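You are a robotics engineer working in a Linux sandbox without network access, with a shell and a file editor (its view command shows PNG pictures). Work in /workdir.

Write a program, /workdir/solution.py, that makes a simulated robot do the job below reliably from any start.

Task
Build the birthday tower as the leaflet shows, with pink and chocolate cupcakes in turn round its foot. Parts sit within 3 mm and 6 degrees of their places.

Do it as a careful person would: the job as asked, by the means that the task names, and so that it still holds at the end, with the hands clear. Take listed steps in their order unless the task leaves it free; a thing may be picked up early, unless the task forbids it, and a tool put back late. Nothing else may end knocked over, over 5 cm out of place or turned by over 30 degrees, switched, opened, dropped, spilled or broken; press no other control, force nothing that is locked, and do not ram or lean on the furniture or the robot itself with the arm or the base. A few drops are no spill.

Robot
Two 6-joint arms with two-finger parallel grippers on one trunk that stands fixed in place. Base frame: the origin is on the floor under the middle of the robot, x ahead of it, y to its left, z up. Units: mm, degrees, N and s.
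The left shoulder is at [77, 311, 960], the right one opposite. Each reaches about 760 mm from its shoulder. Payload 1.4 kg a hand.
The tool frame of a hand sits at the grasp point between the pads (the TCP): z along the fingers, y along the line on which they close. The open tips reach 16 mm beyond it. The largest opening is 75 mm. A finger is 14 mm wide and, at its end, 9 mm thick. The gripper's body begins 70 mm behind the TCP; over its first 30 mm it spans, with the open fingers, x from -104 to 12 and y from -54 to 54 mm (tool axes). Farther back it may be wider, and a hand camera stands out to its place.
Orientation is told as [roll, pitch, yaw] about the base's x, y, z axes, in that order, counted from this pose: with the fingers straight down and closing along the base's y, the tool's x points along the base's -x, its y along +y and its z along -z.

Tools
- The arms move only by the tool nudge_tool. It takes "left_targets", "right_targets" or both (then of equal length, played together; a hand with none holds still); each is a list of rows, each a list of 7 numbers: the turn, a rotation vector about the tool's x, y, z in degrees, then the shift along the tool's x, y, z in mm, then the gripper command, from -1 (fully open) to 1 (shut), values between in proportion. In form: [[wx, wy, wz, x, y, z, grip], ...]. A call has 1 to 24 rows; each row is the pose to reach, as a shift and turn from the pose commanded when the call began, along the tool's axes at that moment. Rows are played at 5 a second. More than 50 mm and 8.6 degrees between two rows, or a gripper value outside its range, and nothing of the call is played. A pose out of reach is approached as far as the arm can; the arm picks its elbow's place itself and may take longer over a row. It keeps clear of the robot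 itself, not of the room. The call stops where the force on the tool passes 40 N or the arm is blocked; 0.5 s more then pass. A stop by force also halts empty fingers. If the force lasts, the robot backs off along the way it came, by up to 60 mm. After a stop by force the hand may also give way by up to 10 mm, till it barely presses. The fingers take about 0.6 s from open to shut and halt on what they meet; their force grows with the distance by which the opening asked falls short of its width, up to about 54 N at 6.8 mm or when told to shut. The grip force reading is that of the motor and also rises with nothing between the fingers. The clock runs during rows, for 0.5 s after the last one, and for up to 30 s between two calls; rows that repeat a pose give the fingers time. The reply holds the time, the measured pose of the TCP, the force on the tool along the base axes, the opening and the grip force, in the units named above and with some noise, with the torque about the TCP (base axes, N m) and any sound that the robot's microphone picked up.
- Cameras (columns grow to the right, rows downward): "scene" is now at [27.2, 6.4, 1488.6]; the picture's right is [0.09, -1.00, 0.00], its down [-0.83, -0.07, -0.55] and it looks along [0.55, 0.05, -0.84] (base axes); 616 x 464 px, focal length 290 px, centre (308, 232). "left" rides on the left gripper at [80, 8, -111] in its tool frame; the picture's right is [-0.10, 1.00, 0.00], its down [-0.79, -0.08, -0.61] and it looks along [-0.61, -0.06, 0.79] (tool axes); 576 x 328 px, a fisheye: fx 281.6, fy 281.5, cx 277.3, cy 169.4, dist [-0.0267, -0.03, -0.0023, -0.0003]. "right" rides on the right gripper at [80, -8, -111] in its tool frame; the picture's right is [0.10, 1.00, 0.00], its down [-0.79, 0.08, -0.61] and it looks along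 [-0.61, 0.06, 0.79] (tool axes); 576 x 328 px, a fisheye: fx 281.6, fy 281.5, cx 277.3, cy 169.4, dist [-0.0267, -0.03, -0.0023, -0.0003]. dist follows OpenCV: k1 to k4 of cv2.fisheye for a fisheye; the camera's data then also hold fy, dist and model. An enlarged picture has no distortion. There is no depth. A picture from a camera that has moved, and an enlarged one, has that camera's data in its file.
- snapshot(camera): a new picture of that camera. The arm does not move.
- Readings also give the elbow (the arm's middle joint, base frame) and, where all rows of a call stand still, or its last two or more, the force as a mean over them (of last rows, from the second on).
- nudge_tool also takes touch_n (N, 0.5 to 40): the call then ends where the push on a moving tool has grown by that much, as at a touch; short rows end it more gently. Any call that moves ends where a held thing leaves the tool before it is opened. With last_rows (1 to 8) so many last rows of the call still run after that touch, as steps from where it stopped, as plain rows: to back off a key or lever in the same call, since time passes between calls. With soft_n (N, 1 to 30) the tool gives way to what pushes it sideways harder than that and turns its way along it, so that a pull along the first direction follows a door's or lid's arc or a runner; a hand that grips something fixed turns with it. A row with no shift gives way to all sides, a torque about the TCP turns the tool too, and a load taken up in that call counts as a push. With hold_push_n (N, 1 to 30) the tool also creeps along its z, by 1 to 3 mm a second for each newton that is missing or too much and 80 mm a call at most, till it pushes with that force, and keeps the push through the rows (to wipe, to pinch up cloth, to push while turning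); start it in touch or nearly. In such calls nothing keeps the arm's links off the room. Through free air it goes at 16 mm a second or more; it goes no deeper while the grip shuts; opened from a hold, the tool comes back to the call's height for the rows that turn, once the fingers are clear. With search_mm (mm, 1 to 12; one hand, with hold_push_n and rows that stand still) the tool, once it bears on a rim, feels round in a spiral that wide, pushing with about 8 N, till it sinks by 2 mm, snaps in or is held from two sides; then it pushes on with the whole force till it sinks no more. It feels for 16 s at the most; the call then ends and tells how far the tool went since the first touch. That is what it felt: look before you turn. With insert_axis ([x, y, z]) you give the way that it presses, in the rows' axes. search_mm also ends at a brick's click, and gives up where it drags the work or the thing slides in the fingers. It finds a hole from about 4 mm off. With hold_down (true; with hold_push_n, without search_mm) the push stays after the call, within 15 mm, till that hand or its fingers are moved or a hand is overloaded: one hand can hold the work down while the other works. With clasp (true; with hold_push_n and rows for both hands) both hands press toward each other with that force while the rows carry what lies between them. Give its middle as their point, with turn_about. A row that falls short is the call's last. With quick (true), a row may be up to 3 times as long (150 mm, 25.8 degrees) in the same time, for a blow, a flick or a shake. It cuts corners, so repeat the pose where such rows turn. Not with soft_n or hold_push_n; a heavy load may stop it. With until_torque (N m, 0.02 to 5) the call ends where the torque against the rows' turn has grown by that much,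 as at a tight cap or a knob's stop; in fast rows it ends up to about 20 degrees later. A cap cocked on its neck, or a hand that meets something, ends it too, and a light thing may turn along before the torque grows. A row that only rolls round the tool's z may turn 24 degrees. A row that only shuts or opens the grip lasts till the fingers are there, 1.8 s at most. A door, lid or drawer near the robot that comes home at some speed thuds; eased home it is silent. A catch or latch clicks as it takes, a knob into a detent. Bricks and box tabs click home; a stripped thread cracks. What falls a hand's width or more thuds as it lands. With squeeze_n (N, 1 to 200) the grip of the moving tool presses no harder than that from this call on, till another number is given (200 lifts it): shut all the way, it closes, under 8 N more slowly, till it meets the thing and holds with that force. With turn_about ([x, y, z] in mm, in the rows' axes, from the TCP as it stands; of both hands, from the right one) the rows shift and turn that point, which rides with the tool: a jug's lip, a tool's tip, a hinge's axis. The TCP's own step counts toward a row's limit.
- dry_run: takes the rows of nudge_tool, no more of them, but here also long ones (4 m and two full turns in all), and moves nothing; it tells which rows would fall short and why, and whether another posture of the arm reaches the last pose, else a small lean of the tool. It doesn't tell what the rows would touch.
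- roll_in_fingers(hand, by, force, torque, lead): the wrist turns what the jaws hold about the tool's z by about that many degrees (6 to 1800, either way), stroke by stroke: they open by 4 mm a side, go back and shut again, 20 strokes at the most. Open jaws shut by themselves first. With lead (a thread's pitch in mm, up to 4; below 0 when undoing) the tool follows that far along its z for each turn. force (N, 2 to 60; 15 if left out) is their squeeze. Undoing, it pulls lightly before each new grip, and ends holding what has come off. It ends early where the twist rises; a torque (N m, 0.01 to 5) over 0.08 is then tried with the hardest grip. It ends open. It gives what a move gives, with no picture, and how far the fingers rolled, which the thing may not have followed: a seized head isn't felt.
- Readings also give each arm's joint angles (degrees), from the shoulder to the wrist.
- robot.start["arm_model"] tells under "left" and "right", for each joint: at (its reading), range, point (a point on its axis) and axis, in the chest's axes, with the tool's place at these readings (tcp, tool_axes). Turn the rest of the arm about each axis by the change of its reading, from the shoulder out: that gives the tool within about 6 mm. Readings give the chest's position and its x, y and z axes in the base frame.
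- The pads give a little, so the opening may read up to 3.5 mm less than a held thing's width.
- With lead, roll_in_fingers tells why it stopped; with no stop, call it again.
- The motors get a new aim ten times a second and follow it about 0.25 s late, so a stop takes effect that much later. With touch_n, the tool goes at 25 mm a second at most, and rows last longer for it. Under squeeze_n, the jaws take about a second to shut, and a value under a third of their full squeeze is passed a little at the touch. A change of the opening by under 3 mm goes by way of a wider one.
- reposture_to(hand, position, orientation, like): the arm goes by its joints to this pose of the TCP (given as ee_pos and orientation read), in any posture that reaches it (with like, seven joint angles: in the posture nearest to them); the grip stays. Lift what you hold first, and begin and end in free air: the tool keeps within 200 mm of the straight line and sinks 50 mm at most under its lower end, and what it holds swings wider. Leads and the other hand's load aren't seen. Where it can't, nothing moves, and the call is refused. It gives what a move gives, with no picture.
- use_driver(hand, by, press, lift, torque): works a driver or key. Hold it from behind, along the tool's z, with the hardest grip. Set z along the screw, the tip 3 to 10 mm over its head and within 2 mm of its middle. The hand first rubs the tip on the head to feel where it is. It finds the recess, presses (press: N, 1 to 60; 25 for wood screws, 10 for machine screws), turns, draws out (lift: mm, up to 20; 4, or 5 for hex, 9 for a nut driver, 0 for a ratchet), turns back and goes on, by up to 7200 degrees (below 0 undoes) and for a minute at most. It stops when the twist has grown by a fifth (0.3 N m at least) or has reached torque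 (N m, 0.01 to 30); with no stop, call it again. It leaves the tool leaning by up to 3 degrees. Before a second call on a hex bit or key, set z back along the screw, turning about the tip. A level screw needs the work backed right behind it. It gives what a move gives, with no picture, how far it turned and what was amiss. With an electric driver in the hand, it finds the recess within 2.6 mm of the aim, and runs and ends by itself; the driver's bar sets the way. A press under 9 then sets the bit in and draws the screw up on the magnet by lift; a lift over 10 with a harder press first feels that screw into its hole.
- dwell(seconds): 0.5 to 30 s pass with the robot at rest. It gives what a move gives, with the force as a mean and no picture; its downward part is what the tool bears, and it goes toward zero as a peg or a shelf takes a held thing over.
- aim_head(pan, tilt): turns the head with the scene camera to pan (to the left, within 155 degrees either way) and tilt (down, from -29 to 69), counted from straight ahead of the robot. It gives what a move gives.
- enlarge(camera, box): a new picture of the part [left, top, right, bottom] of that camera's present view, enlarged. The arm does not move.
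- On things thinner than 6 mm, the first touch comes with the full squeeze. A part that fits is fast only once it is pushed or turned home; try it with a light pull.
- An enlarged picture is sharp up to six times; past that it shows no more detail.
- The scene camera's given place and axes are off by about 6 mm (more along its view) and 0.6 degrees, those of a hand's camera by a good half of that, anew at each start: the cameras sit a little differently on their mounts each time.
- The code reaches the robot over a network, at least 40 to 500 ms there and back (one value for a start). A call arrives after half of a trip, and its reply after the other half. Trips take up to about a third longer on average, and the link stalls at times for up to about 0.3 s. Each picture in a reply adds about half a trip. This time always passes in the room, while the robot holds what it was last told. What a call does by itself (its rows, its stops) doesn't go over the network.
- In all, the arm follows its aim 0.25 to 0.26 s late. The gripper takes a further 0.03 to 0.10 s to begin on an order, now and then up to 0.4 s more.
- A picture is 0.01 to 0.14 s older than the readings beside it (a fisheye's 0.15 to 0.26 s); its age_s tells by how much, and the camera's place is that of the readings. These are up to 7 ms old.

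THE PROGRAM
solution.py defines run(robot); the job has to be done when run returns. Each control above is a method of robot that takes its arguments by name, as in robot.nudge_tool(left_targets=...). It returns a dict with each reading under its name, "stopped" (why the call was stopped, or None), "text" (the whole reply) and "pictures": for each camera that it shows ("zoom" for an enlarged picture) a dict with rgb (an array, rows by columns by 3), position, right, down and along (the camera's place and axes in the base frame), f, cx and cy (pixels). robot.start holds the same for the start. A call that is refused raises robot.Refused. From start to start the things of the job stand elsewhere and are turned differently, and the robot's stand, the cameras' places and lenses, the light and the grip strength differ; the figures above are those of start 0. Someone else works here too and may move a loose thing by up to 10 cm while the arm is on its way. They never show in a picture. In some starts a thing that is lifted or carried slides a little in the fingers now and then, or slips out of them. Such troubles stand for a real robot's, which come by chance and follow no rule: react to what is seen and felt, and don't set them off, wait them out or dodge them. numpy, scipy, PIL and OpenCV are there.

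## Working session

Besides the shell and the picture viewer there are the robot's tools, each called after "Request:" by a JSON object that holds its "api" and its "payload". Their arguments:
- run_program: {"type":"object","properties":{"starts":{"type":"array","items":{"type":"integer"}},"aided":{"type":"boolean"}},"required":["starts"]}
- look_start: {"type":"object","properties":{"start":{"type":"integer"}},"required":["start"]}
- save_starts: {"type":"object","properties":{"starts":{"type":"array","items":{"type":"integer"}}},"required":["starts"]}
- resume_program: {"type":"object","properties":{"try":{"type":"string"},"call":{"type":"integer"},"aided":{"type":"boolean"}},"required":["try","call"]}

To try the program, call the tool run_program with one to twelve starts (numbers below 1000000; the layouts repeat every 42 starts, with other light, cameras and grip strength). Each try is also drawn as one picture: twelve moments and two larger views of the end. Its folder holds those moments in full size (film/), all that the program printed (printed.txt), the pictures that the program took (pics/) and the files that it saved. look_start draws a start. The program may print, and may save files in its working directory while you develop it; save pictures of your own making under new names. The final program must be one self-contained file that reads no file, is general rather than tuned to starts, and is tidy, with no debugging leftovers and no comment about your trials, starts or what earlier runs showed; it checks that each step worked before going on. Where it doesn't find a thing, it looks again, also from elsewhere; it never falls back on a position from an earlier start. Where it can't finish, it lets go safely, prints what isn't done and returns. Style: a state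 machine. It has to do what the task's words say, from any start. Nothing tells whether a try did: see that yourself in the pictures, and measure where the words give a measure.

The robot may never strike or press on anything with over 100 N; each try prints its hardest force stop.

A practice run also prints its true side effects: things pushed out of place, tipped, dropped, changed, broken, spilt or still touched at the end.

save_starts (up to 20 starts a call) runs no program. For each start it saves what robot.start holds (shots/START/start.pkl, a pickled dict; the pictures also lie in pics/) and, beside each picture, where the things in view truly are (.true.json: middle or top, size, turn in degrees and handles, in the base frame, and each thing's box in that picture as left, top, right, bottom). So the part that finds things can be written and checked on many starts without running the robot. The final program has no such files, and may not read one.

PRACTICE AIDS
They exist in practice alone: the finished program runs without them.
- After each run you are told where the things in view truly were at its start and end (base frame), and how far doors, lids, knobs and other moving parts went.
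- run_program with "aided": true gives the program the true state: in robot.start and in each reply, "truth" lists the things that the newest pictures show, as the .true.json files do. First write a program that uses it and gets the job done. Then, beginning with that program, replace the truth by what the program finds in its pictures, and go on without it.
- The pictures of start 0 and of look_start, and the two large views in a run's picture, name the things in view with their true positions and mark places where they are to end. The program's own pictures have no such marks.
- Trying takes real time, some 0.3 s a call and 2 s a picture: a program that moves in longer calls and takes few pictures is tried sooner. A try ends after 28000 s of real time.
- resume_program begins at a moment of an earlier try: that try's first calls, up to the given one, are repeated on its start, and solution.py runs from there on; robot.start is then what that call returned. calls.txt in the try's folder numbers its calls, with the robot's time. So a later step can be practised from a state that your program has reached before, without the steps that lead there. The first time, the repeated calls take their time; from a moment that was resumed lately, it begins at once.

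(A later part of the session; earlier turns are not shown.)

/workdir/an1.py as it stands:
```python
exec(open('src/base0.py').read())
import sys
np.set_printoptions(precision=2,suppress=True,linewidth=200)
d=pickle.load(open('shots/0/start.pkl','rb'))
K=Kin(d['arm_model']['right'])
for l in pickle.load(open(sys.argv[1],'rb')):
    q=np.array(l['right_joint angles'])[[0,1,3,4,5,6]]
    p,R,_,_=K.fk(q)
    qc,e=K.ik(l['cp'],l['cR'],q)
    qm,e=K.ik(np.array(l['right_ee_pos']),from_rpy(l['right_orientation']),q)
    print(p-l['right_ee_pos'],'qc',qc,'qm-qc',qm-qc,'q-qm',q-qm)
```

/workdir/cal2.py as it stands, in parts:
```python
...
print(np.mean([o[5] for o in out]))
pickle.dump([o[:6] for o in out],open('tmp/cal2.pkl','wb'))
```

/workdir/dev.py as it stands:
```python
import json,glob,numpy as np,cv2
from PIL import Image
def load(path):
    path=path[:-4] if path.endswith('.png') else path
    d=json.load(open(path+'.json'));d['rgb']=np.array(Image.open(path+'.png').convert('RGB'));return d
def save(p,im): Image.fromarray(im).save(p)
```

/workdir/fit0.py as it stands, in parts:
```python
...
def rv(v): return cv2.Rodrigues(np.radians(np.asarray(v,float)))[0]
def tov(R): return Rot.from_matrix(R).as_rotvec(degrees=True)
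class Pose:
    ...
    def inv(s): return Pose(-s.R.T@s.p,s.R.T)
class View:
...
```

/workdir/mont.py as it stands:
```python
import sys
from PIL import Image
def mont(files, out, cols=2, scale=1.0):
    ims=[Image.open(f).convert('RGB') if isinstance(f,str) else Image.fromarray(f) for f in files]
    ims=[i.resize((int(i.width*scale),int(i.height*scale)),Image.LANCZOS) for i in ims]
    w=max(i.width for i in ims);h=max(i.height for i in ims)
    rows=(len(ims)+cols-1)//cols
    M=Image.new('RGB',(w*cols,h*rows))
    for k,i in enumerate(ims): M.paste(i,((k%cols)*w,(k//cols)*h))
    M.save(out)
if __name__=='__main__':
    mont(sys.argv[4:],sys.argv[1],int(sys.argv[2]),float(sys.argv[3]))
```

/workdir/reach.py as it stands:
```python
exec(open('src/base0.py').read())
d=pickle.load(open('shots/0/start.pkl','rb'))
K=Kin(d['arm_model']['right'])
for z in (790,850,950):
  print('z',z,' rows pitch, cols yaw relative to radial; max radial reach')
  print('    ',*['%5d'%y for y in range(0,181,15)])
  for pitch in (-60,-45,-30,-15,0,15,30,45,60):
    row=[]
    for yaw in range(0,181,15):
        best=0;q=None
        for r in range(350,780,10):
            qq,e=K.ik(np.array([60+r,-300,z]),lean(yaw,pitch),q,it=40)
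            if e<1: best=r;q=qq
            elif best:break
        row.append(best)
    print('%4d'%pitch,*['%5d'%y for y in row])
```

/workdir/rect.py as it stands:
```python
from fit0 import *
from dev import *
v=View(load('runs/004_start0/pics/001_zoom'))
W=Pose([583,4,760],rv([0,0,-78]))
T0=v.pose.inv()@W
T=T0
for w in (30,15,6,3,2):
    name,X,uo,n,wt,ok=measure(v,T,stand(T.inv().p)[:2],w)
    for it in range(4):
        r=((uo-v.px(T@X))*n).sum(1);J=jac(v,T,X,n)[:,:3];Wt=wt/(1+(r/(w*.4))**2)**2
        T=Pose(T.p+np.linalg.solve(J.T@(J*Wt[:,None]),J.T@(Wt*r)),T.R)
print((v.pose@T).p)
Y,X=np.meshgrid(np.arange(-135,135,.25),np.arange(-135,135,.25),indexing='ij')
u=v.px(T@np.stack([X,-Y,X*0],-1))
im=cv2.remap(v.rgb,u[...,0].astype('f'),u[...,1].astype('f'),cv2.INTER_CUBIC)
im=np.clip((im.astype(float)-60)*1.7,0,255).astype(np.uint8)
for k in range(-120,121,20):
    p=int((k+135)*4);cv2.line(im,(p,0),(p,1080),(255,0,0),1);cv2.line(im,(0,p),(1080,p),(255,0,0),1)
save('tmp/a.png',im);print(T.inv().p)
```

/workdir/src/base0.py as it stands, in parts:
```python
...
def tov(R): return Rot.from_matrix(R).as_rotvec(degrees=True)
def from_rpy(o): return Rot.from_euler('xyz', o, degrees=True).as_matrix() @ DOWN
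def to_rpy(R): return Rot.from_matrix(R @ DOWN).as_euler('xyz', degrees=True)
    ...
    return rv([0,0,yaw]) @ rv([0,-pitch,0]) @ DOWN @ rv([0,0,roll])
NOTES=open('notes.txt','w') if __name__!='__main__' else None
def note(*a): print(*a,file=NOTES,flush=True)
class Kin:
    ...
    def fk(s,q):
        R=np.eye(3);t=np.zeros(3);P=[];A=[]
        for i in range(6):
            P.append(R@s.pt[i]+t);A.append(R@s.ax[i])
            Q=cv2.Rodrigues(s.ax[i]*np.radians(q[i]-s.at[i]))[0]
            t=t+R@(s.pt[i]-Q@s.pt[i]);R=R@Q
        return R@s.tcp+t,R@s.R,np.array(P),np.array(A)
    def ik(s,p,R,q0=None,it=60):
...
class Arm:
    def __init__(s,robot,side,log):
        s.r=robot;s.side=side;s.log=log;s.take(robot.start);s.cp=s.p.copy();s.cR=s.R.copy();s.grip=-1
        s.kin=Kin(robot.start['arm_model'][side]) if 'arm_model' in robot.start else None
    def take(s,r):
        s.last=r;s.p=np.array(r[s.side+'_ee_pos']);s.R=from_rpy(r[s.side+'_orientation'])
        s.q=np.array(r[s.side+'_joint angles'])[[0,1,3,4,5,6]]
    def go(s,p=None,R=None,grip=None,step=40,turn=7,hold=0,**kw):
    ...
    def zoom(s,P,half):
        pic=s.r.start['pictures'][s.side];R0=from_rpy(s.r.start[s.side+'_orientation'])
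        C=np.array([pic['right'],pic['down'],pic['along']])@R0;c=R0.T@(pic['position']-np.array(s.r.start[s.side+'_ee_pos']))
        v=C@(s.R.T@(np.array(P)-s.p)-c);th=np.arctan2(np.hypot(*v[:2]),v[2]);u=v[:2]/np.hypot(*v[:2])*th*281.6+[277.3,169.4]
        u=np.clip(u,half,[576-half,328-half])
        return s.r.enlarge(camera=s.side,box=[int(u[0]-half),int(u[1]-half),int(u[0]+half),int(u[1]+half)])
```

```bash
cd /workdir; export OMP_NUM_THREADS=1 OPENBLAS_NUM_THREADS=1; cat > cal3.py <<'E'
from fit0 import *
from dev import *
import pickle,sys
from scipy.optimize import least_squares
np.set_printoptions(precision=2,suppress=True,linewidth=200)
src=open('src/base0.py').read().replace("NOTES=open('notes.txt','w') if __name__!='__main__' else None","NOTES=None")
B={};exec(src,B);Kin=B['Kin'];from_rpy=B['from_rpy']
D=pickle.load(open('tmp/cal2.pkl','rb'))
def data(s,side):
    st=pickle.load(open(f'shots/{s}/start.pkl','rb'));kin=Kin(st['arm_model'][side]);out=[]
    for o in D:
        l=o[2]
        if o[0]!=s or l['side']!=side or o[5]<0.5:continue
        q=np.array(l[side+'_joint angles'])[[0,1,3,4,5,6]]
        d=load(o[1]);C=View(d).pose
        q2,e=kin.ik(np.array(l[side+'_ee_pos']),from_rpy(l[side+'_orientation']),q)
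        qc,e=kin.ik(l['cp'],l['cR'],q)
        p,R,P,A=kin.fk(q2);M=Pose(p,R).inv()@C
        # gravity lever: masses at elbow, wrist, hand
        pts=[(P[2],2,0.8),(P[3],3,0.8),(P[4],4,0.4),(P[5],5,0.4),(p-R[:,2]*100,6,0.6)]
        tau=np.array([sum(m*np.cross(x-P[i],[0,0,-9.81e-3])@A[i] for x,k,m in pts if i<k) for i in range(6)])
        out.append(dict(q=q2,qc=qc,M=M,T=o[4],W=o[3],tau=tau,C=C))
    return kin,out
def solve(kin,out,use):
    names=dict(stand=3,off=6,mp=3,mr=3,g=6,fr=6,sg=6,base=3)
    sig=dict(stand=np.array([1.,1,1]),off=3,mp=4,mr=0.5,g=0.5,fr=0.5,sg=0.5,base=0.5)
    idx={};n=0
    for k in use:idx[k]=slice(n,n+names[k]);n+=names[k]
    def res(x,full=False):
        g=lambda k:x[idx[k]] if k in idx else np.zeros(names[k])
        r=[]
        for o in out:
            q=o['q']+g('off')+g('g')*o['tau']+g('fr')*np.clip((o['qc']-o['q'])/0.3,-1,1)+g('sg')*np.tanh(o['tau']/0.1)
            p,R,_,_=kin.fk(q);C=Pose(p,R)@o['M']@Pose(g('mp'),rv(g('mr')))
            s=g('stand');W=Pose(o['W'].p+[s[0],s[1],1],rv([0,0,s[2]])@o['W'].R)
            Wm=C@o['T']
            r.append(np.r_[Wm.p-W.p,tov(Wm.R@W.R.T)])
        r=np.array(r)
        if full:return r
        return np.r_[(r/[.5,.5,.5,.2,.2,.2]).ravel(),np.concatenate([x[idx[k]]/sig[k] for k in use])]
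    x=least_squares(res,np.zeros(n),loss='soft_l1',f_scale=2).x
    return {k:x[idx[k]] for k in use},res(x,True)
if __name__=='__main__':
  for s in (2,3,5):
    for side in ('right','left'):
        kin,out=data(s,side)
        print(s,side,len(out))
        for use in (['stand','off','mp','mr'],['stand','off','mp','mr','g'],['stand','off','mp','mr','g','fr'],['stand','off','mp','mr','g','sg']):
            x,r=solve(kin,out,use);print('  rms',r.std(0),' '.join(f'{k}{v}' for k,v in x.items()))
E
python3 cal3.py
```

```text
2 right 12
  rms [0.81 0.77 1.35 0.14 0.15 0.12] stand[-2.51 -1.63 -0.28] off[-1.85  0.39  0.28  2.59 -2.13  1.95] mp[-1.52  0.44 -3.87] mr[-0.63 -0.15  0.04]
  rms [0.81 0.74 1.27 0.17 0.13 0.12] stand[-0.95 -0.72 -0.16] off[-1.85  1.52  0.18  2.7  -2.08  1.83] mp[-1.83  1.08 -4.15] mr[-0.71 -0.09  0.09] g[ 0.   -0.06 -0.1   0.18 -0.48 -0.07]
  rms [0.66 0.6  0.88 0.17 0.14 0.11] stand[-0.77 -0.55 -0.41] off[-1.73  1.26  0.61  2.78 -1.99  2.2 ] mp[-1.79  0.38 -4.81] mr[-0.72 -0.1   0.08] g[ 0.   -0.01 -0.24  0.35 -0.41  0.06] fr[-0.1  -0.21 -0.13 -0.04  0.05  0.01]
  rms [0.81 0.73 1.27 0.16 0.14 0.11] stand[-0.95 -0.73 -0.16] off[-1.85  1.47  0.03  2.88 -2.07  1.83] mp[-1.89  1.07 -4.14] mr[-0.71 -0.09  0.1 ] g[ 0.   -0.06 -0.07  0.2  -0.58 -0.01] sg[ 0.    0.04  0.   -0.19  0.02 -0.1 ]
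2 left 13
  rms [0.53 0.89 1.26 0.11 0.11 0.15] stand[-0.19  0.09  0.2 ] off[-0.26 -0.6   1.25 -0.85 -0.35 -3.02] mp[ 0.42  4.5  -9.21] mr[-0.24  0.16  0.21]
  rms [0.5  0.88 1.13 0.1  0.11 0.15] stand[-0.08  0.02  0.19] off[-0.28 -1.09  2.76 -0.81 -0.38 -3.05] mp[ 0.28  4.36 -9.03] mr[-0.26  0.16  0.2 ] g[ 0.    0.05 -0.3   0.26 -0.33  0.  ]
  rms [0.44 0.48 1.11 0.11 0.06 0.1 ] stand[ 0.39 -0.25  0.11] off[-0.25 -0.73  1.72 -0.66 -0.34 -3.1 ] mp[ 0.67  4.82 -9.7 ] mr[-0.35  0.17  0.2 ] g[-0.    0.04 -0.14 -0.14 -0.32 -0.04] fr[-0.15 -0.05 -0.02 -0.11 -0.06 -0.07]
  rms [0.49 0.86 1.08 0.09 0.11 0.15] stand[ 0.23 -0.16  0.22] off[-0.3  -0.8   2.75 -0.92 -0.42 -3.05] mp[ 0.2   5.04 -9.39] mr[-0.28  0.16  0.2 ] g[-0.    0.04 -0.32  0.14  0.17  0.  ] sg[ 0.   -0.02  0.07  0.09 -0.17  0.02]
3 right 14
  rms [0.48 0.81 0.87 0.12 0.13 0.14] stand[-5.46 -1.11  0.15] off[-0.12  0.36  0.24  1.49  0.49 -0.76] mp[ 2.19  3.82 -2.86] mr[ 0.01  0.01 -0.1 ]
  rms [0.48 0.92 0.65 0.15 0.11 0.13] stand[-2.6  -0.91  0.22] off[-0.28  1.16  0.89  1.79  0.46 -0.98] mp[ 1.97  3.32 -1.9 ] mr[-0.03  0.05 -0.07] g[-0.   -0.04 -0.28  0.4  -0.23  0.07]
  rms [0.3  0.59 0.46 0.16 0.12 0.15] stand[-2.76 -0.89  0.02] off[-0.26  1.08 -0.11  1.85  0.49 -0.76] mp[ 2.35  3.37 -2.36] mr[ 0.01  0.05 -0.08] g[-0.   -0.02 -0.1   0.19 -0.57  0.09] fr[-0.06 -0.09 -0.   -0.05  0.07  0.01]
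  rms [0.44 0.85 0.65 0.16 0.1  0.13] stand[-3.13 -0.97  0.19] off[-0.25  0.91  1.09  1.76  0.47 -0.94] mp[ 2.06  2.89 -1.78] mr[-0.01  0.04 -0.08] g[ 0.   -0.03 -0.3   0.38 -0.66  0.01] sg[-0.    0.02  0.03  0.06  0.11  0.1 ]
3 left 14
  rms [0.65 0.77 0.82 0.1  0.1  0.16] stand[-0.49  0.47 -0.24] off[ 0.57 -0.7   1.15 -1.64  0.73 -2.19] mp[ 1.5  -0.31 -1.88] mr[ 0.32 -0.19 -0.09]
  rms [0.61 0.76 0.79 0.11 0.1  0.16] stand[-0.8   0.74 -0.2 ] off[ 0.55 -1.12  2.58 -1.7   0.69 -2.17] mp[ 1.27 -0.29 -1.95] mr[ 0.33 -0.16 -0.06] g[ 0.    0.03 -0.23  0.06 -0.11  0.08]
  rms [0.46 0.52 0.74 0.07 0.11 0.11] stand[-0.47  0.43 -0.1 ] off[ 0.53 -1.27  1.89 -1.51  0.65 -2.12] mp[ 1.16  0.32 -1.74] mr[ 0.34 -0.07  0.01] g[-0.    0.05 -0.13 -0.17 -0.09  0.07] fr[-0.14 -0.03  0.01 -0.05 -0.11 -0.05]
  rms [0.61 0.76 0.79 0.11 0.1  0.15] stand[-0.84  0.77 -0.2 ] off[ 0.55 -1.08  2.58 -1.65  0.7  -2.2 ] mp[ 1.27 -0.31 -1.99] mr[ 0.33 -0.16 -0.06] g[-0.    0.03 -0.24  0.06 -0.13  0.02] sg[ 0.   -0.03  0.07 -0.04  0.    0.15]
5 right 14
  rms [1.41 0.98 1.52 0.15 0.33 0.09] stand[3.61 1.38 1.71] off[ 1.75 -0.46  0.85 -2.82  2.85 -4.34] mp[  4.25  -2.47 -10.78] mr[ 0.39  0.22 -0.1 ]
  rms [1.39 0.97 1.56 0.14 0.31 0.09] stand[3.52 1.35 1.84] off[ 1.76 -0.97  0.49 -2.81  2.88 -4.44] mp[  4.11  -3.72 -10.1 ] mr[ 0.37  0.28 -0.04] g[0.   0.04 0.04 0.47 0.21 0.07]
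  rms [1.21 0.88 1.34 0.13 0.3  0.09] stand[3.27 1.34 1.63] off[ 1.78 -0.83  1.16 -3.3   2.89 -4.23] mp[  4.42  -2.32 -11.05] mr[ 0.45  0.24 -0.09] g[ 0.    0.03 -0.03  0.58  0.25  0.06] fr[-0.05 -0.11 -0.08  0.12  0.01 -0.01]
  rms [1.37 0.98 1.56 0.14 0.3  0.1 ] stand[3.19 1.3  1.83] off[ 1.77 -1.22  0.57 -3.14  2.87 -4.41] mp[ 4.18 -4.29 -9.76] mr[ 0.4   0.29 -0.04] g[ 0.    0.05  0.04  0.51 -0.08  0.01] sg[-0.   -0.03  0.02  0.35  0.1   0.09]
5 left 10
  rms [0.64 0.75 1.28 0.11 0.09 0.13] stand[-3.91  1.02  1.26] off[-1.28  0.97 -0.78  3.3  -0.56  1.21] mp[-0.35  7.48 -8.66] mr[-0.49  0.11  0.01]
  rms [0.69 0.75 1.19 0.11 0.11 0.13] stand[-3.09  0.93  1.32] off[-1.3   1.48 -3.6   3.57 -0.55  1.24] mp[-0.35  7.03 -8.24] mr[-0.47  0.12  0.  ] g[ 0.   -0.03  0.41  0.04  0.17  0.02]
  rms [0.6  0.39 1.   0.09 0.12 0.07] stand[-3.46  1.    1.1 ] off[-1.22  1.56 -3.86  3.55 -0.54  1.06] mp[-0.27  6.52 -8.92] mr[-0.49  0.08 -0.  ] g[-0.   -0.03  0.45  0.12  0.29 -0.01] fr[-0.17 -0.05  0.02 -0.01 -0.06 -0.06]
  rms [0.66 0.73 1.19 0.11 0.11 0.13] stand[-3.42  0.97  1.25] off[-1.27  1.27 -3.3   3.47 -0.49  1.19] mp[-0.28  6.74 -8.18] mr[-0.43  0.1  -0.01] g[-0.   -0.02  0.39  0.02  0.08  0.  ] sg[ 0.    0.03 -0.08  0.07  0.11  0.06]
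```

```bash
cd /workdir; export OMP_NUM_THREADS=1 OPENBLAS_NUM_THREADS=1; cat > cal4.py <<'E'
from cal3 import *
# edge-level bundle: kinematic model + intrinsics + stand scale, with per-picture joint noise
def prep(s,side):
    kin,out=data(s,side)
    F=[o for o in D if o[0]==s and o[2]['side']==side and o[5]>=0.5]
    for o,f in zip(out,F):
        v=View(load(f[1]));T,m=fit(v,o['T'],stand,(5,3,2));k=m['W']>0.1
        o.update(v=v,X=m['X'][k],uo=m['uo'][k],n=m['n'][k],w=m['W'][k])
    return kin,out
names=dict(stand=3,off=6,mp=3,mr=3,g=6,fr=6,k=5,sc=1,z=1)
sig=dict(stand=np.array([1.,1,1]),off=3,mp=4,mr=0.5,g=0.3,fr=0.3,k=0.02,sc=0.02,z=1.5)
def solve2(kin,out,use,sc0=0.98,nq=0.08):
    idx={};n=0
    for k in use:idx[k]=slice(n,n+names[k]);n+=names[k]
    S=np.concatenate([np.ones(names[k])*sig[k] for k in use])
    def res(o,x,dq):
        g=lambda k:x[idx[k]] if k in idx else np.zeros(names[k])
        q=o['q']+g('off')+g('g')*o['tau']+g('fr')*np.clip((o['qc']-o['q'])/0.3,-1,1)+dq
        p,R,_,_=kin.fk(q);C=Pose(p,R)@o['M']@Pose(g('mp'),rv(g('mr')))
        s=g('stand');W=Pose(o['W'].p+[s[0],s[1],2+g('z')[0]],rv([0,0,s[2]])@o['W'].R)
        v=o['v'];v.k=g('k')
        return ((o['uo']-v.px((C.inv()@W)@(o['X']*(sc0+g('sc')[0]))))*o['n']).sum(1)*np.sqrt(o['w'])/1.0
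    x=np.zeros(n);DQ=np.zeros((len(out),6));N=n+DQ.size
    for it in range(6):
        H=np.zeros((N,N));b=np.zeros(N);H[:n,:n]=np.diag(1/S**2);b[:n]=-x/S**2;H[n:,n:]=np.eye(DQ.size)/nq**2;b[n:]=-DQ.ravel()/nq**2;c=0
        for i,o in enumerate(out):
            r=res(o,x,DQ[i]);c+=r@r
            J=np.array([(res(o,x+np.eye(n)[j]*1e-5,DQ[i])-r)/1e-5 for j in range(n)]+[(res(o,x,DQ[i]+np.eye(6)[j]*1e-5)-r)/1e-5 for j in range(6)]).T
            k=np.r_[np.arange(n),n+6*i+np.arange(6)];H[np.ix_(k,k)]+=J.T@J;b[k]-=J.T@r
        d=np.linalg.solve(H,b);x+=d[:n];DQ+=d[n:].reshape(-1,6)
    return {k:x[idx[k]]*(100 if k in('k','sc') else 1) for k in use},c,(DQ**2).sum()/nq**2,DQ.std(0)
for s in (2,3,5):
    for side in ('right','left'):
        kin,out=prep(s,side);print(s,side,len(out))
        for use in (['stand','off','mp','mr','fr','sc','z'],['stand','off','mp','mr','fr','sc','z','k'],['stand','off','mp','mr','fr','sc','z','k','g']):
            x,c,c2,dq=solve2(kin,out,use);print('  ',round(c),round(c2),dq,' '.join(f'{k}{v}' for k,v in x.items()))
E
time python3 cal4.py
```

```text
2 right 12
   99 30 [0.06 0.07 0.04 0.04 0.05 0.05] stand[-2.07 -1.66 -0.45] off[-1.67  0.72 -0.05  2.58 -1.95  2.26] mp[-2.28 -1.48  1.25] mr[-0.29 -0.14  0.08] fr[-0.14 -0.12  0.    0.08  0.   -0.05] sc[0.11] z[-0.45]
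   97 30 [0.06 0.07 0.04 0.04 0.05 0.05] stand[-2.09 -1.68 -0.45] off[-1.67  0.7  -0.01  2.56 -1.95  2.26] mp[-2.3  -1.32  1.37] mr[-0.27 -0.15  0.07] fr[-0.14 -0.12  0.01  0.09  0.   -0.05] sc[0.1] z[-0.46] k[ 0.03 -0.07 -0.05  0.   -0.07]
   97 29 [0.06 0.07 0.04 0.04 0.05 0.05] stand[-1.98 -1.59 -0.42] off[-1.67  0.94 -0.12  2.48 -1.96  2.24] mp[-2.39 -1.33  1.61] mr[-0.28 -0.17  0.06] fr[-0.14 -0.1   0.01  0.13 -0.   -0.05] sc[-0.03] z[-0.57] k[ 0.05 -0.07 -0.05  0.02 -0.07] g[ 0.   -0.02  0.01  0.15 -0.1   0.  ]
2 left 13
   124 49 [0.07 0.08 0.05 0.04 0.06 0.08] stand[-0.67  0.35  0.35] off[-0.06 -0.7   1.32 -0.65 -0.18 -2.74] mp[ 1.25 -1.13 -1.28] mr[0.13 0.12 0.13] fr[-0.17  0.05  0.04 -0.14 -0.1  -0.1 ] sc[-0.19] z[-3.61]
   119 51 [0.07 0.08 0.05 0.04 0.06 0.08] stand[-0.79  0.42  0.35] off[-0.06 -0.73  1.4  -0.72 -0.16 -2.74] mp[ 1.28 -0.4  -1.38] mr[0.01 0.13 0.14] fr[-0.17  0.05  0.04 -0.12 -0.1  -0.1 ] sc[-0.23] z[-3.35] k[-0.07 -0.08  0.04  0.32 -0.23]
   117 42 [0.07 0.06 0.04 0.03 0.06 0.08] stand[-1.17  0.65  0.34] off[-0.05 -1.92  0.7  -0.44 -0.16 -2.72] mp[ 1.25 -1.28 -1.54] mr[0.02 0.12 0.13] fr[-0.16  0.02  0.06 -0.12 -0.1  -0.1 ] sc[0.02] z[-2.13] k[-0.06 -0.09  0.06  0.25 -0.11] g[ 0.    0.1   0.1   0.27  0.05 -0.1 ]
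3 right 14
   136 46 [0.08 0.06 0.04 0.03 0.07 0.06] stand[-3.14 -1.59  0.13] off[-0.22  0.88 -0.37  1.61  0.65 -0.85] mp[ 1.4   4.03 -0.77] mr[-0.06  0.16  0.03] fr[-0.11 -0.12  0.   -0.    0.   -0.07] sc[0.8] z[-0.38]
   133 41 [0.08 0.05 0.04 0.03 0.06 0.06] stand[-2.83 -1.44  0.19] off[-0.25  0.92 -0.5   1.71  0.62 -0.92] mp[1.46 2.3  0.05] mr[0.21 0.19 0.06] fr[-0.11 -0.11  0.02 -0.04 -0.   -0.07] sc[1.04] z[-1.2] k[-0.17 -0.07  0.   -0.77  0.48]
   133 39 [0.08 0.05 0.04 0.03 0.06 0.06] stand[-2.86 -1.46  0.22] off[-0.25  0.85 -0.51  1.73  0.62 -0.95] mp[1.44 2.26 0.07] mr[0.19 0.2  0.07] fr[-0.12 -0.11  0.02 -0.03 -0.01 -0.07] sc[1.02] z[-0.97] k[-0.17 -0.07  0.   -0.75  0.45] g[ 0.    0.01 -0.    0.09 -0.23  0.05]
3 left 14
   103 30 [0.06 0.07 0.02 0.03 0.03 0.05] stand[-0.17  0.18 -0.18] off[ 0.65 -0.64  0.84 -1.28  0.95 -2.13] mp[ 1.94 -0.47  0.6 ] mr[-0.29 -0.22 -0.16] fr[-0.14 -0.01 -0.02 -0.06 -0.11 -0.05] sc[0.05] z[0.28]
   95 29 [0.06 0.07 0.02 0.04 0.03 0.05] stand[-0.25  0.26 -0.19] off[ 0.64 -0.64  0.93 -1.35  0.94 -2.15] mp[ 1.96 -0.71  1.52] mr[-0.04 -0.23 -0.17] fr[-0.15 -0.01 -0.02 -0.06 -0.12 -0.05] sc[0.29] z[-0.17] k[-0.44 -0.16  0.   -0.57  0.12]
   95 28 [0.06 0.06 0.02 0.03 0.03 0.05] stand[-0.26  0.26 -0.19] off[ 0.64 -0.64  0.71 -1.45  0.94 -2.15] mp[ 1.94 -0.77  1.65] mr[-0.06 -0.23 -0.17] fr[-0.15 -0.01 -0.03 -0.05 -0.12 -0.05] sc[0.24] z[-0.22] k[-0.42 -0.16  0.   -0.55  0.11] g[ 0.   -0.    0.04  0.16 -0.03  0.01]
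5 right 14
   136 63 [0.06 0.08 0.1  0.08 0.04 0.04] stand[3.02 2.15 1.45] off[ 1.97 -0.72  0.71 -2.57  3.02 -3.91] mp[ 4.08 -3.43 -5.75] mr[ 0.12  0.2  -0.1 ] fr[-0.14 -0.07 -0.17 -0.11 -0.05 -0.07] sc[0.01] z[0.98]
   133 60 [0.06 0.08 0.09 0.07 0.03 0.04] stand[2.95 2.1  1.43] off[ 1.97 -0.79  0.83 -2.66  3.01 -3.89] mp[ 4.08 -2.28 -5.93] mr[ 0.05  0.17 -0.14] fr[-0.13 -0.08 -0.17 -0.08 -0.03 -0.07] sc[-0.17] z[1.44] k[ 0.21 -0.02 -0.05  0.4  -0.43]
   131 57 [0.06 0.08 0.09 0.06 0.03 0.04] stand[2.91 2.06 1.44] off[ 1.96 -0.85  0.49 -2.77  3.02 -3.9 ] mp[ 4.13 -2.81 -5.8 ] mr[ 0.05  0.18 -0.13] fr[-0.14 -0.07 -0.16 -0.04 -0.04 -0.07] sc[-0.15] z[1.39] k[ 0.22 -0.01 -0.05  0.35 -0.36] g[ 0.    0.    0.05  0.38  0.06 -0.03]
5 left 10
   92 66 [0.06 0.13 0.1  0.07 0.06 0.07] stand[-1.67  0.88  0.74] off[-1.32  1.31 -1.82  3.82 -0.56  0.64] mp[-0.69  0.92 -4.88] mr[-0.78  0.13  0.07] fr[-0.08 -0.03 -0.14 -0.11  0.09 -0.1 ] sc[0.93] z[-0.02]
   89 61 [0.06 0.13 0.1  0.06 0.05 0.06] stand[-1.57  0.83  0.68] off[-1.28  1.25 -1.72  3.74 -0.5   0.51] mp[-1.01  0.97 -3.59] mr[-0.31  0.01 -0.  ] fr[-0.09 -0.02 -0.12 -0.12  0.07 -0.1 ] sc[1.91] z[-0.05] k[-1.07 -0.48 -0.34 -1.06  0.03]
   83 37 [0.06 0.08 0.07 0.05 0.05 0.05] stand[-0.72  0.31  0.72] off[-1.29  4.58 -2.28  3.68 -0.5   0.53] mp[-1.08  0.98 -2.78] mr[-0.27  0.01 -0.01] fr[-0.1  -0.01 -0.11 -0.11  0.06 -0.11] sc[1.53] z[-0.6] k[-1.15 -0.4  -0.34 -1.19 -0.01] g[ 0.   -0.27  0.03  0.39 -0.08  0.13]
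real	0m54.060s
user	0m36.900s
sys	0m13.283s
```

```bash
cd /workdir; python3 mont.py tmp/a.png 4 0.6 runs/005_start*/pics/004_scene.png; ls runs/006_start2/pics | grep png | tr '\n' ' '; python3 - <<'E'
import glob
from mont import mont
F=[]
for s in (2,3,5):
    f=sorted(glob.glob(f'runs/006_start{s}/pics/*zoom.png'));F+=[f[14],f[29]]
mont(F,'tmp/b.png',3,0.75)
E
```

```text
000_left.png 000_right.png 000_scene.png 006_zoom.png 009_zoom.png 011_zoom.png 014_zoom.png 016_zoom.png 018_zoom.png 021_zoom.png 023_zoom.png 026_zoom.png 028_zoom.png 030_zoom.png 033_zoom.png 035_zoom.png 038_zoom.png 039_zoom.png 045_zoom.png 047_zoom.png 050_zoom.png 052_zoom.png 055_zoom.png 057_zoom.png 060_zoom.png 062_zoom.png 064_zoom.png 067_zoom.png 069_zoom.png 072_zoom.png 074_zoom.png 076_zoom.png 077_zoom.png 
```

View /workdir/tmp/a.png

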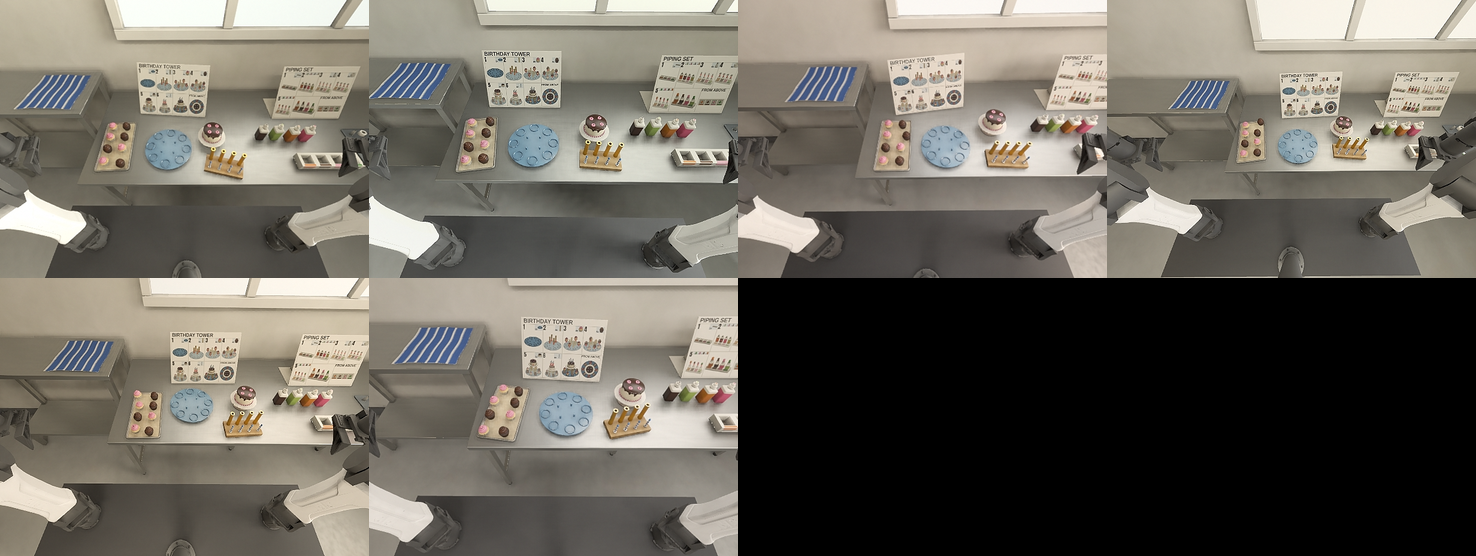

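View /workdir/tmp/b.png

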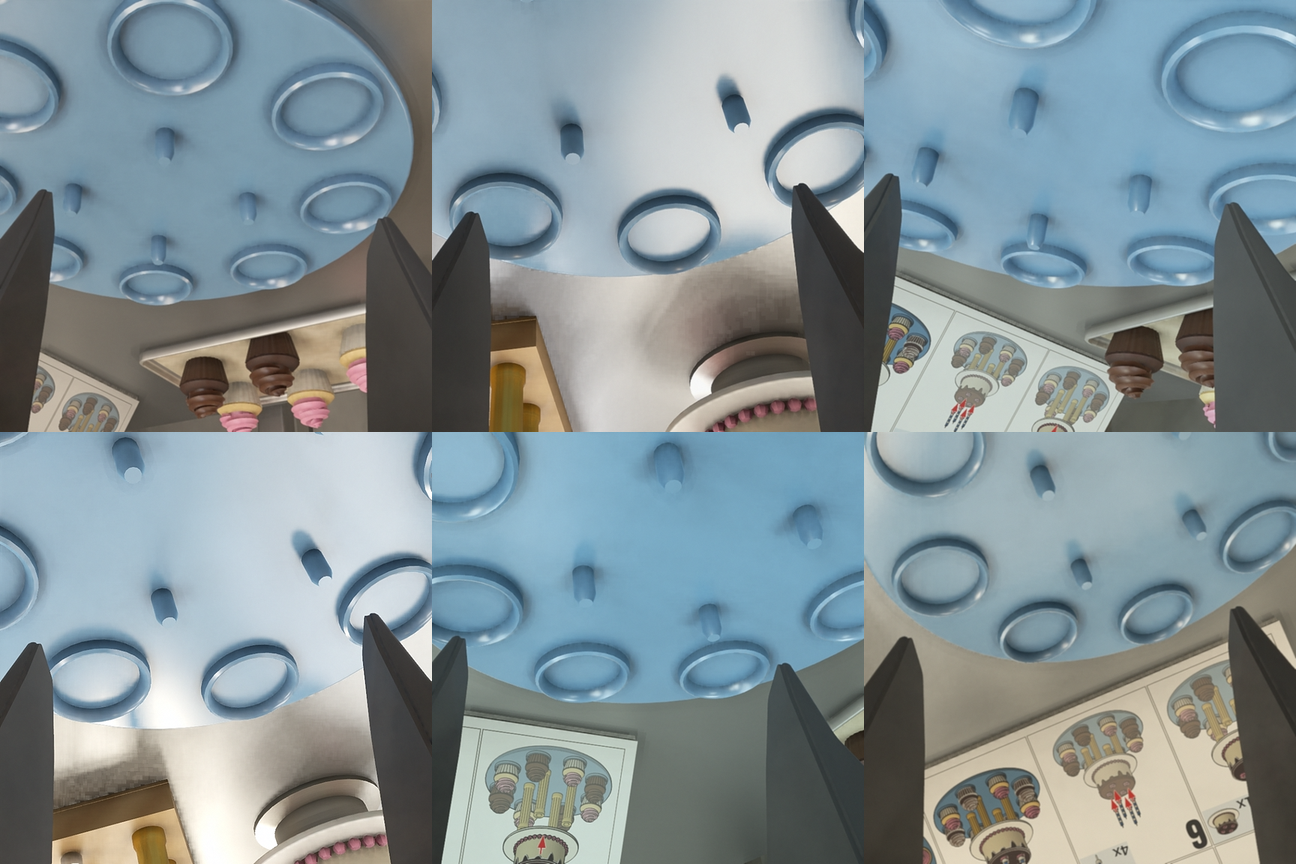

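```bash
cd /workdir; export OMP_NUM_THREADS=1 OPENBLAS_NUM_THREADS=1; mkdir -p old; mv cal1.py cal2.py cal3.py cal4.py an1.py reach.py rect.py old/ 2>/dev/null; cp fit0.py old/
cat > src/a_geom.py <<'E'
"""Builds the birthday tower: pillars, cupcakes, cake and candles.

Every thing is found by fitting the outline of its model to a picture. The stand doubles as the
gauge on which each arm learns where its hand truly is. Units are mm, degrees, N and s.
"""
import cv2
import numpy as np
from scipy.spatial.transform import Rotation


# ---------------------------------------------------------------- geometry

UP = np.array([0.0, 0.0, 1.0])
FINGERS_DOWN = np.diag([-1.0, 1.0, -1.0])
norm = np.linalg.norm


def rot(vector):
    return cv2.Rodrigues(np.radians(np.asarray(vector, float)))[0]


def rotvec(matrix):
    return Rotation.from_matrix(matrix).as_rotvec(degrees=True)


def wrap(angle, period=360.0):
    return (angle + period / 2) % period - period / 2


def radial(angle):
    """Level unit vectors at the given bearings."""
    a = np.radians(np.asarray(angle, float))
    return np.stack([np.cos(a), np.sin(a), 0 * a], -1)


def bearing(vector):
    return np.degrees(np.arctan2(vector[..., 1], vector[..., 0]))


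def lean(heading, pitch, roll=0.0):
    """The hand faces `heading` and its fingers swing forward from straight down by `pitch`."""
    return rot(UP * heading) @ rot([0, -pitch, 0]) @ FINGERS_DOWN @ rot(UP * roll)


class Pose:
    """A rigid placement; `@` chains it with another pose or applies it to points."""

    def __init__(self, p=(0, 0, 0), R=None):
        self.p = np.array(p, float)
        self.R = np.eye(3) if R is None else np.array(R, float)

    def __matmul__(self, other):
        if isinstance(other, Pose):
            return Pose(self.p + self.R @ other.p, self.R @ other.R)
        return np.asarray(other, float) @ self.R.T + self.p

    def __add__(self, shift):
        return Pose(self.p + shift, self.R)

    def inv(self):
        return Pose(-self.R.T @ self.p, self.R.T)

    def moved(self, step):
        """Shifted by step[:3] and turned about its own origin by step[3:], in outer axes."""
        return Pose(self.p + step[:3], rot(step[3:]) @ self.R)

    def step_to(self, other):
        return np.r_[other.p - self.p, rotvec(other.R @ self.R.T)]

    @property
    def yaw(self):
        return bearing(self.R[:, 0])

    @property
    def tilt(self):
        return np.degrees(np.arccos(np.clip(self.R[2, 2], -1, 1)))


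def upright(x, y, z, yaw=0.0):
    return Pose([x, y, z], rot(UP * yaw))


class Kinematics:
    """A turning base, three parallel joints and a two-joint wrist."""

    JOINTS = [0, 1, 3, 4, 5, 6]
    HOME = np.array([0.0, 0.0, 90.0, 90.0, 90.0, 0.0])

    def __init__(self, model, chest):
        self.zero = np.array(model['at'])[self.JOINTS]
        self.limits = np.array(model['range'])[self.JOINTS]
        self.points = np.array(model['point'])[self.JOINTS] + chest
        self.axes = np.array(model['axis'])[self.JOINTS]
        self.axes /= norm(self.axes, axis=1)[:, None]
        self.tip = Pose(np.array(model['tcp']) + chest,
                        Rotation.from_matrix(np.array(model['tool_axes']).T).as_matrix())
        # Restate the chain at HOME, where all its axes lie along those of the base.
        self.tip, self.points, axes = self.chain(self.HOME)
        self.tip.R, self.axes, self.zero = np.round(self.tip.R), np.round(axes), self.HOME
        self.base = self.points[0]
        self.points[1:, 1] = self.base[1]
        self.points[4:] = [self.points[5, 0], self.base[1], self.points[4, 2]]
        self.wrist = self.tip.inv() @ self.points[5]
        self.signs = self.axes[range(6), [2, 1, 1, 1, 0, 2]]

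    def chain(self, q):
        """The tool's pose, and a point and the direction of each joint's axis."""
        link, points, axes = Pose(), [], []
        for point, axis, angle in zip(self.points, self.axes, q - self.zero):
            points.append(link @ point)
            axes.append(link.R @ axis)
            turn = rot(axis * angle)
            link = link @ Pose(point - turn @ point, turn)
        return link @ self.tip, np.array(points), np.array(axes)

    def tool(self, q):
        return self.chain(q)[0]

    def solve(self, p, R):
        """Joint angles for arrays of tool poses, and the degrees left to the nearest limit."""
        wrist = p + R @ self.wrist - self.base
        swing = np.arctan2(wrist[..., 1], wrist[..., 0])
        c, s, D = np.cos(swing)[..., None], np.sin(swing)[..., None], R @ self.tip.R.T
        ahead, aside = c * D[..., 0, :] + s * D[..., 1, :], c * D[..., 1, :] - s * D[..., 0, :]
        pitch = np.arctan2(ahead[..., 2], D[..., 2, 2])
        side = -np.arcsin(np.clip(aside[..., 2], -1, 1))
        roll = np.arctan2(aside[..., 0], aside[..., 1])
        # In the arm's plane a point is the complex number up + 1j * ahead.
        flat = (self.points - self.base) @ [1j, 0, 1]
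        upper, fore, hand = np.diff(flat[1:5])
        span = wrist[..., 2] + 1j * norm(wrist[..., :2], axis=-1) - hand * np.exp(1j * pitch) - flat[1]
        cosine = (abs(span) ** 2 - abs(upper) ** 2 - abs(fore) ** 2) / (2 * abs(upper * fore))
        bend = np.degrees(np.arccos(np.clip(cosine, -1, 1)))
        elbow = np.radians(bend) - np.angle(fore / upper)
        shoulder = np.angle(span / (upper + fore * np.exp(1j * elbow)))
        turns = np.stack([swing, shoulder, elbow, pitch - shoulder - elbow, side, roll], -1)
        q = self.zero + self.signs * wrap(np.degrees(turns))
        room = np.minimum(q - self.limits[:, 0], self.limits[:, 1] - q).min(-1)
        return q, np.minimum(room, np.where(cosine < 1, bend - 16, -16 - 100 * (cosine - 1)))

    def joints(self, pose):
        return self.solve(pose.p, pose.R)[0]


E
cat > t1.py <<'E'
import pickle
exec(open('src/a_geom.py').read())
np.set_printoptions(precision=2,suppress=True,linewidth=200)
for s in (0,2,7):
  st=pickle.load(open(f'shots/{s}/start.pkl','rb'))
  for side in ('left','right'):
    k=Kinematics(st['arm_model'][side],np.array(st['chest position']))
    if s==0:print(k.points,k.axes,k.tip.p,k.tip.R,k.wrist,k.limits.T)
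    else:print(k.base,k.wrist,st['chest position'],st['chest axes'])
    rng=np.random.default_rng(0);e=[]
    for _ in range(100):
        q=np.array([0,30,90,30,90,0])+rng.uniform(-1,1,6)*[60,25,50,50,60,100]
        e.append(k.joints(k.tool(q))-q)
    print(np.abs(e).max(0))
    P=Pose(st[side+'_ee_pos'],Rotation.from_euler('xyz',st[side+'_orientation'],degrees=True).as_matrix()@FINGERS_DOWN)
    print(k.joints(P),np.array(st[side+'_joint angles'])[k.JOINTS])
E
python3 t1.py
```

```text
[[  60.    299.9   919.  ]
 [  80.    299.9   959.9 ]
 [  79.99  299.9  1223.92]
 [ 325.03  299.9  1283.87]
 [ 325.01  299.9  1209.94]
 [ 325.01  299.9  1209.94]] [[ 0.  0. -1.]
 [ 0.  1.  0.]
 [ 0.  1. -0.]
 [ 0.  1.  0.]
 [ 1. -0.  0.]
 [ 0.  0.  1.]] [ 280.97  299.88 1043.59] [[-1. -0.  0.]
 [-0.  1. -0.]
 [-0. -0. -1.]] [ -44.04    0.02 -166.35] [[-148.  -88.    2.  -88.    2. -118.]
 [ 173.  118.  175.   88.  178.  118.]]
[0. 0. 0. 0. 0. 0.]
[-32.28   5.03  89.16  85.08  90.6  -32.18] [-32.3   5.   89.2  85.   90.6 -32.2]
[[  60.   -300.1   919.  ]
 [  80.05 -300.1   959.9 ]
 [  79.92 -300.1  1223.93]
 [ 325.01 -300.1  1283.97]
 [ 324.95 -300.1  1209.97]
 [ 324.95 -300.1  1209.97]] [[ 0.  0.  1.]
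 [ 0.  1.  0.]
 [ 0.  1. -0.]
 [ 0.  1. -0.]
 [-1.  0. -0.]
 [ 0.  0. -1.]] [ 280.95 -300.15 1043.59] [[-1.  0.  0.]
 [ 0.  1.  0.]
 [-0.  0. -1.]] [ -44.      0.05 -166.38] [[-148.  -88.    2.  -88.    2. -118.]
 [ 173.  118.  175.   88.  178.  118.]]
[0. 0. 0. 0. 0. 0.]
[-33.61   5.07 102.52  72.11  90.64 -33.51] [-33.7   5.1 102.5  72.2  90.6 -33.6]
[ 60.2 300.  919. ] [ -44.01   -0.02 -166.29] [0.2, 0.0, 959.9] [[1.0, 0.0, 0.0], [0.0, 1.0, 0.0], [0.0, 0.0, 1.0]]
[0. 0. 0. 0. 0. 0.]
[28.51 11.01 96.23 72.53 89.56 28.31] [28.5 11.1 96.2 72.5 89.5 28.2]
[  60.2 -300.   919. ] [ -43.98    0.02 -166.29] [0.2, 0.0, 959.9] [[1.0, 0.0, 0.0], [0.0, 1.0, 0.0], [0.0, 0.0, 1.0]]
[0. 0. 0. 0. 0. 0.]
[30.88 15.12 83.19 81.33 89.4  30.58] [30.9 15.2 83.1 81.4 89.4 30.5]
[ 60.1 299.9 919.1] [ -44.01    0.06 -166.32] [0.1, -0.1, 960.0] [[1.0, 0.0, 0.0], [0.0, 1.0, 0.0], [0.0, 0.0, 1.0]]
[0. 0. 0. 0. 0. 0.]
[-27.63   6.   101.12  73.05  90.54 -27.33] [-27.6   6.  101.2  73.   90.5 -27.3]
[  60.1 -300.1  919.1] [ -44.03    0.09 -166.37] [0.1, -0.1, 960.0] [[1.0, 0.0, 0.0], [0.0, 1.0, 0.0], [0.0, 0.0, 1.0]]
[0. 0. 0. 0. 0. 0.]
[-38.63   4.08  97.26  78.38  90.67 -38.43] [-38.6   4.1  97.3  78.4  90.7 -38.5]
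```

```bash
cd /workdir; export OMP_NUM_THREADS=1 OPENBLAS_NUM_THREADS=1; cat > t1.py <<'E'
import pickle
exec(open('src/a_geom.py').read())
np.set_printoptions(precision=2,suppress=True,linewidth=200)
for s,f in ((0,'003_start0'),(2,'006_start2'),(3,'006_start3'),(5,'006_start5')):
  st=pickle.load(open(f'shots/{s}/start.pkl','rb'));log=pickle.load(open(f'runs/{f}/log.pkl','rb'))
  for side in ('right','left'):
    k=Kinematics(st['arm_model'][side],np.array(st['chest position']));E=[];T=[]
    for l in log:
        if l.get('side')!=side:continue
        P=Pose(l[side+'_ee_pos'],Rotation.from_euler('xyz',l[side+'_orientation'],degrees=True).as_matrix()@FINGERS_DOWN)
        q=k.joints(P);qc=k.joints(Pose(l['cp'],l['cR']));t,pts,ax=k.chain(q)
        tau=np.cross(ax,t.p-pts)@l[side+'_force']/1000+ax@l[side+'_wrist_torque']
        E.append(qc-q);T.append(tau)
    if len(E)<5:continue
    E=np.array(E);T=np.array(T)
    fit=np.array([np.polyfit(E[:,i],T[:,i],1) for i in range(6)])
    print(s,side,len(E),'k Nm/rad',-fit[:,0]*57.3,'off',fit[:,1],'corr',np.array([np.corrcoef(E[:,i],T[:,i])[0,1] for i in range(6)]))
    print('    ',np.percentile(E,15,axis=0),np.percentile(E,85,axis=0))
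print(log[3]['text'])
E
python3 t1.py
```

```text
0 right 27 k Nm/rad [  8.2  -14.44  64.17 -63.37  -3.13   3.84] off [-0.04  0.13 -0.08  0.03 -0.   -0.01] corr [-0.15  0.47 -0.86  0.77  0.08 -0.43]
     [-0.06 -0.91 -0.65 -0.47  0.16 -0.35] [0.32 0.82 0.61 0.44 0.35 0.05]
2 right 18 k Nm/rad [ -2.1  -23.12  47.09 -46.98  -1.59   4.24] off [ 0.08  0.14 -0.02  0.19 -0.03  0.06] corr [ 0.03  0.74 -0.78  0.68  0.13 -0.3 ]
     [-0.31 -0.87 -1.53 -0.34 -0.51 -0.43] [0.24 1.22 0.24 0.99 0.51 0.49]
2 left 18 k Nm/rad [ 27.4  -15.77  55.72 -33.44  -1.8    4.18] off [-0.    0.21  0.12  0.3  -0.04  0.05] corr [-0.4   0.52 -0.87  0.63  0.15 -0.38]
     [-0.24 -0.79 -0.97 -0.53 -0.3  -0.45] [0.2  0.92 0.41 0.61 0.57 0.53]
3 right 18 k Nm/rad [ 23.52  -3.93  44.95 -33.34  -2.69  11.13] off [-0.05  0.16 -0.06  0.16 -0.02  0.02] corr [-0.47  0.13 -0.68  0.65  0.17 -0.71]
     [-0.44 -0.63 -1.3  -0.4  -0.42 -0.46] [0.3  1.14 0.15 0.8  0.51 0.37]
3 left 18 k Nm/rad [ 41.75 -19.13   6.51  -3.43  -2.24   2.83] off [ 0.04 -0.01  0.18  0.29 -0.03  0.05] corr [-0.5   0.68 -0.29  0.18  0.19 -0.23]
     [-0.23 -0.69 -2.26 -0.28 -0.53 -0.44] [0.26 1.25 0.12 1.24 0.62 0.43]
5 right 18 k Nm/rad [ 15.82  -6.92  29.95 -20.45   1.11   4.18] off [ 0.01  0.15  0.02  0.15 -0.02  0.01] corr [-0.26  0.22 -0.67  0.48 -0.12 -0.42]
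     [-0.25 -0.77 -1.7  -0.53 -0.56 -0.46] [0.24 1.13 0.27 0.99 0.47 0.31]
5 left 18 k Nm/rad [35.68 -4.16  2.35 -2.69 -5.67  9.81] off [-0.01  0.25  0.52  0.41 -0.01  0.03] corr [-0.5   0.29 -0.29  0.36  0.43 -0.68]
     [-0.27 -0.87 -1.48 -0.48 -0.52 -0.41] [0.35 1.01 0.51 1.01 0.51 0.5 ]
time: 9.1
left_ee_pos: [219.3, 520.2, 1020.5]
left_orientation: [0.4, 0.1, 19.3]
left_force: [-0.9, -1.5, 0.1]
left_wrist_torque: [0.07, -0.01, -0.01]
left_finger_gap: 74.7
left_grasp_force: 0.0
left_joint angles: [-49.3, 8.6, 0.0, 86.2, 85.2, 90.4, -29.9]
left_elbow: [100.6, 344.2, 1220.1]
right_ee_pos: [425.9, -23.9, 890.0]
right_orientation: [10.9, -37.3, 39.8]
right_force: [-1.7, -1.3, 0.2]
right_wrist_torque: [-0.02, 0.03, 0.01]
right_finger_gap: 75.1
right_grasp_force: 0.1
right_joint angles: [32.1, 22.6, 0.0, 103.9, 17.7, 74.5, -6.4]
right_elbow: [163.1, -236.1, 1203.1]
right joints allow a turn about the tool's z of: [120.0, -110.0]
chest position: [0.2, 0.1, 959.9]
chest axes: [[1.0, 0.0, 0.0], [0.0, 1.0, 0.0], [0.0, 0.0, 1.0]]
head pan, tilt: [-3.4, 52.7]
```

```bash
cd /workdir; export OMP_NUM_THREADS=1 OPENBLAS_NUM_THREADS=1; cat > src/x_fric.py <<'E'
import pickle,time
def rpy(R): return Rotation.from_matrix(R@FINGERS_DOWN).as_euler('xyz',degrees=True)
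class A:
    def __init__(s,robot,side,log):
        s.r=robot;s.side=side;s.log=log;s.kin=Kinematics(robot.start['arm_model'][side],np.array(robot.start['chest position']));s.read(robot.start);s.cmd=s.P;s.grip=-1;s.tag=''
    def read(s,r):
        s.P=Pose(r[s.side+'_ee_pos'],Rotation.from_euler('xyz',r[s.side+'_orientation'],degrees=True).as_matrix()@FINGERS_DOWN);s.q=s.kin.joints(s.P);s.last=r
    def rec(s,r):
        s.read(r);s.log.append(dict(tag=s.tag,side=s.side,qc=s.kin.joints(s.cmd),q=s.q,F=r[s.side+'_force'],M=r[s.side+'_wrist_torque'],t=r['time'],text=r['text'],qr=np.array(r[s.side+'_joint angles'])[s.kin.JOINTS],gap=r[s.side+'_finger_gap']))
    def play(s,Q):
        for i in range(0,len(Q),24):
            rows=[]
            for q in Q[i:i+24]:
                P=s.kin.tool(q);d=s.cmd.inv()@P;rows.append([*map(float,rotvec(d.R)),*map(float,d.p),s.grip])
            r=s.r.nudge_tool(**{s.side+'_targets':rows});s.cmd=P;s.rec(r)
    def to(s,P):
        q0=s.kin.joints(s.cmd);q1=s.kin.joints(P);n=int(max(np.abs(q1-q0).sum()/6,norm(P.p-s.cmd.p)/30))+1
        s.play([q0+(q1-q0)*k/n for k in range(1,n+1)])
    def rep(s,P):
        r=s.r.reposture_to(hand=s.side,position=[*map(float,P.p)],orientation=[*map(float,rpy(P.R))]);s.cmd=P;s.rec(r)
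def run(robot):
    log=[];R=A(robot,'right',log);L=A(robot,'left',log)
    L.to(Pose([220,520,1020],lean(20,0)))
    for P in (Pose([450,-50,950],lean(35,25)),Pose([430,-300,960],lean(0,15))):
        R.tag='rep';R.rep(P);q0=R.kin.joints(P)
        R.tag='dwell';R.rec(robot.dwell(seconds=3))
        d=np.array([1,1,-1,1,1,1.])
        for a in (2.5,-2.5,2.5,-2.5):
            R.tag='ramp';qa=R.kin.joints(R.cmd);R.play([qa+(q0+d*a-qa)*k/8 for k in range(1,9)])
        R.tag='dwell';R.rec(robot.dwell(seconds=3))
        for a in (-2.3,-2.1,-1.9,-1.7,-1.4,-1.1,-0.8,-0.5,-0.4,-0.3,-0.2,-0.1,0,0.1,0.2,0.5,1,2):
            R.tag='step';R.play([q0+d*a])
    # gripper views
    C=np.array(robot.start['pictures']['scene']['position']);robot.aim_head(pan=-10,tilt=45)
    sc=robot.snapshot(camera='scene')['pictures']['scene']
    for g,(h,p,r,pos) in ((-1,(0,45,0,(430,-60,1040))),(-1,(90,45,0,(380,40,1080))),(-1,(60,80,0,(400,50,1120))),(-1,(60,80,-90,(400,50,1120))),(-1,(60,80,90,(400,50,1120))),(0.5,(60,80,0,(400,50,1120))),(0.5,(60,80,90,(400,50,1120))),(0.5,(60,80,45,(400,50,1120)))):
        P=Pose(pos,lean(h,p,r));R.grip=g;R.tag='view'
        if R.kin.solve(P.p,P.R)[1]<0: print('unreach',h,p,r);continue
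        R.to(P);R.play([R.kin.joints(P)]*3)
        c=P@[-10,0,-100]-np.array(sc['position']);z=c@sc['along'];u=sc['cx']+sc['f']*(c@sc['right'])/z;v=sc['cy']+sc['f']*(c@sc['down'])/z;w=sc['f']*150/z
        robot.enlarge(camera='scene',box=[int(u-w*1.33),int(v-w),int(u+w*1.33),int(v+w)]);R.log[-1]['pic']=1
    pickle.dump(log,open('log.pkl','wb'))
E
cat src/a_geom.py src/x_fric.py > solution.py
```

```text
(no output)
```

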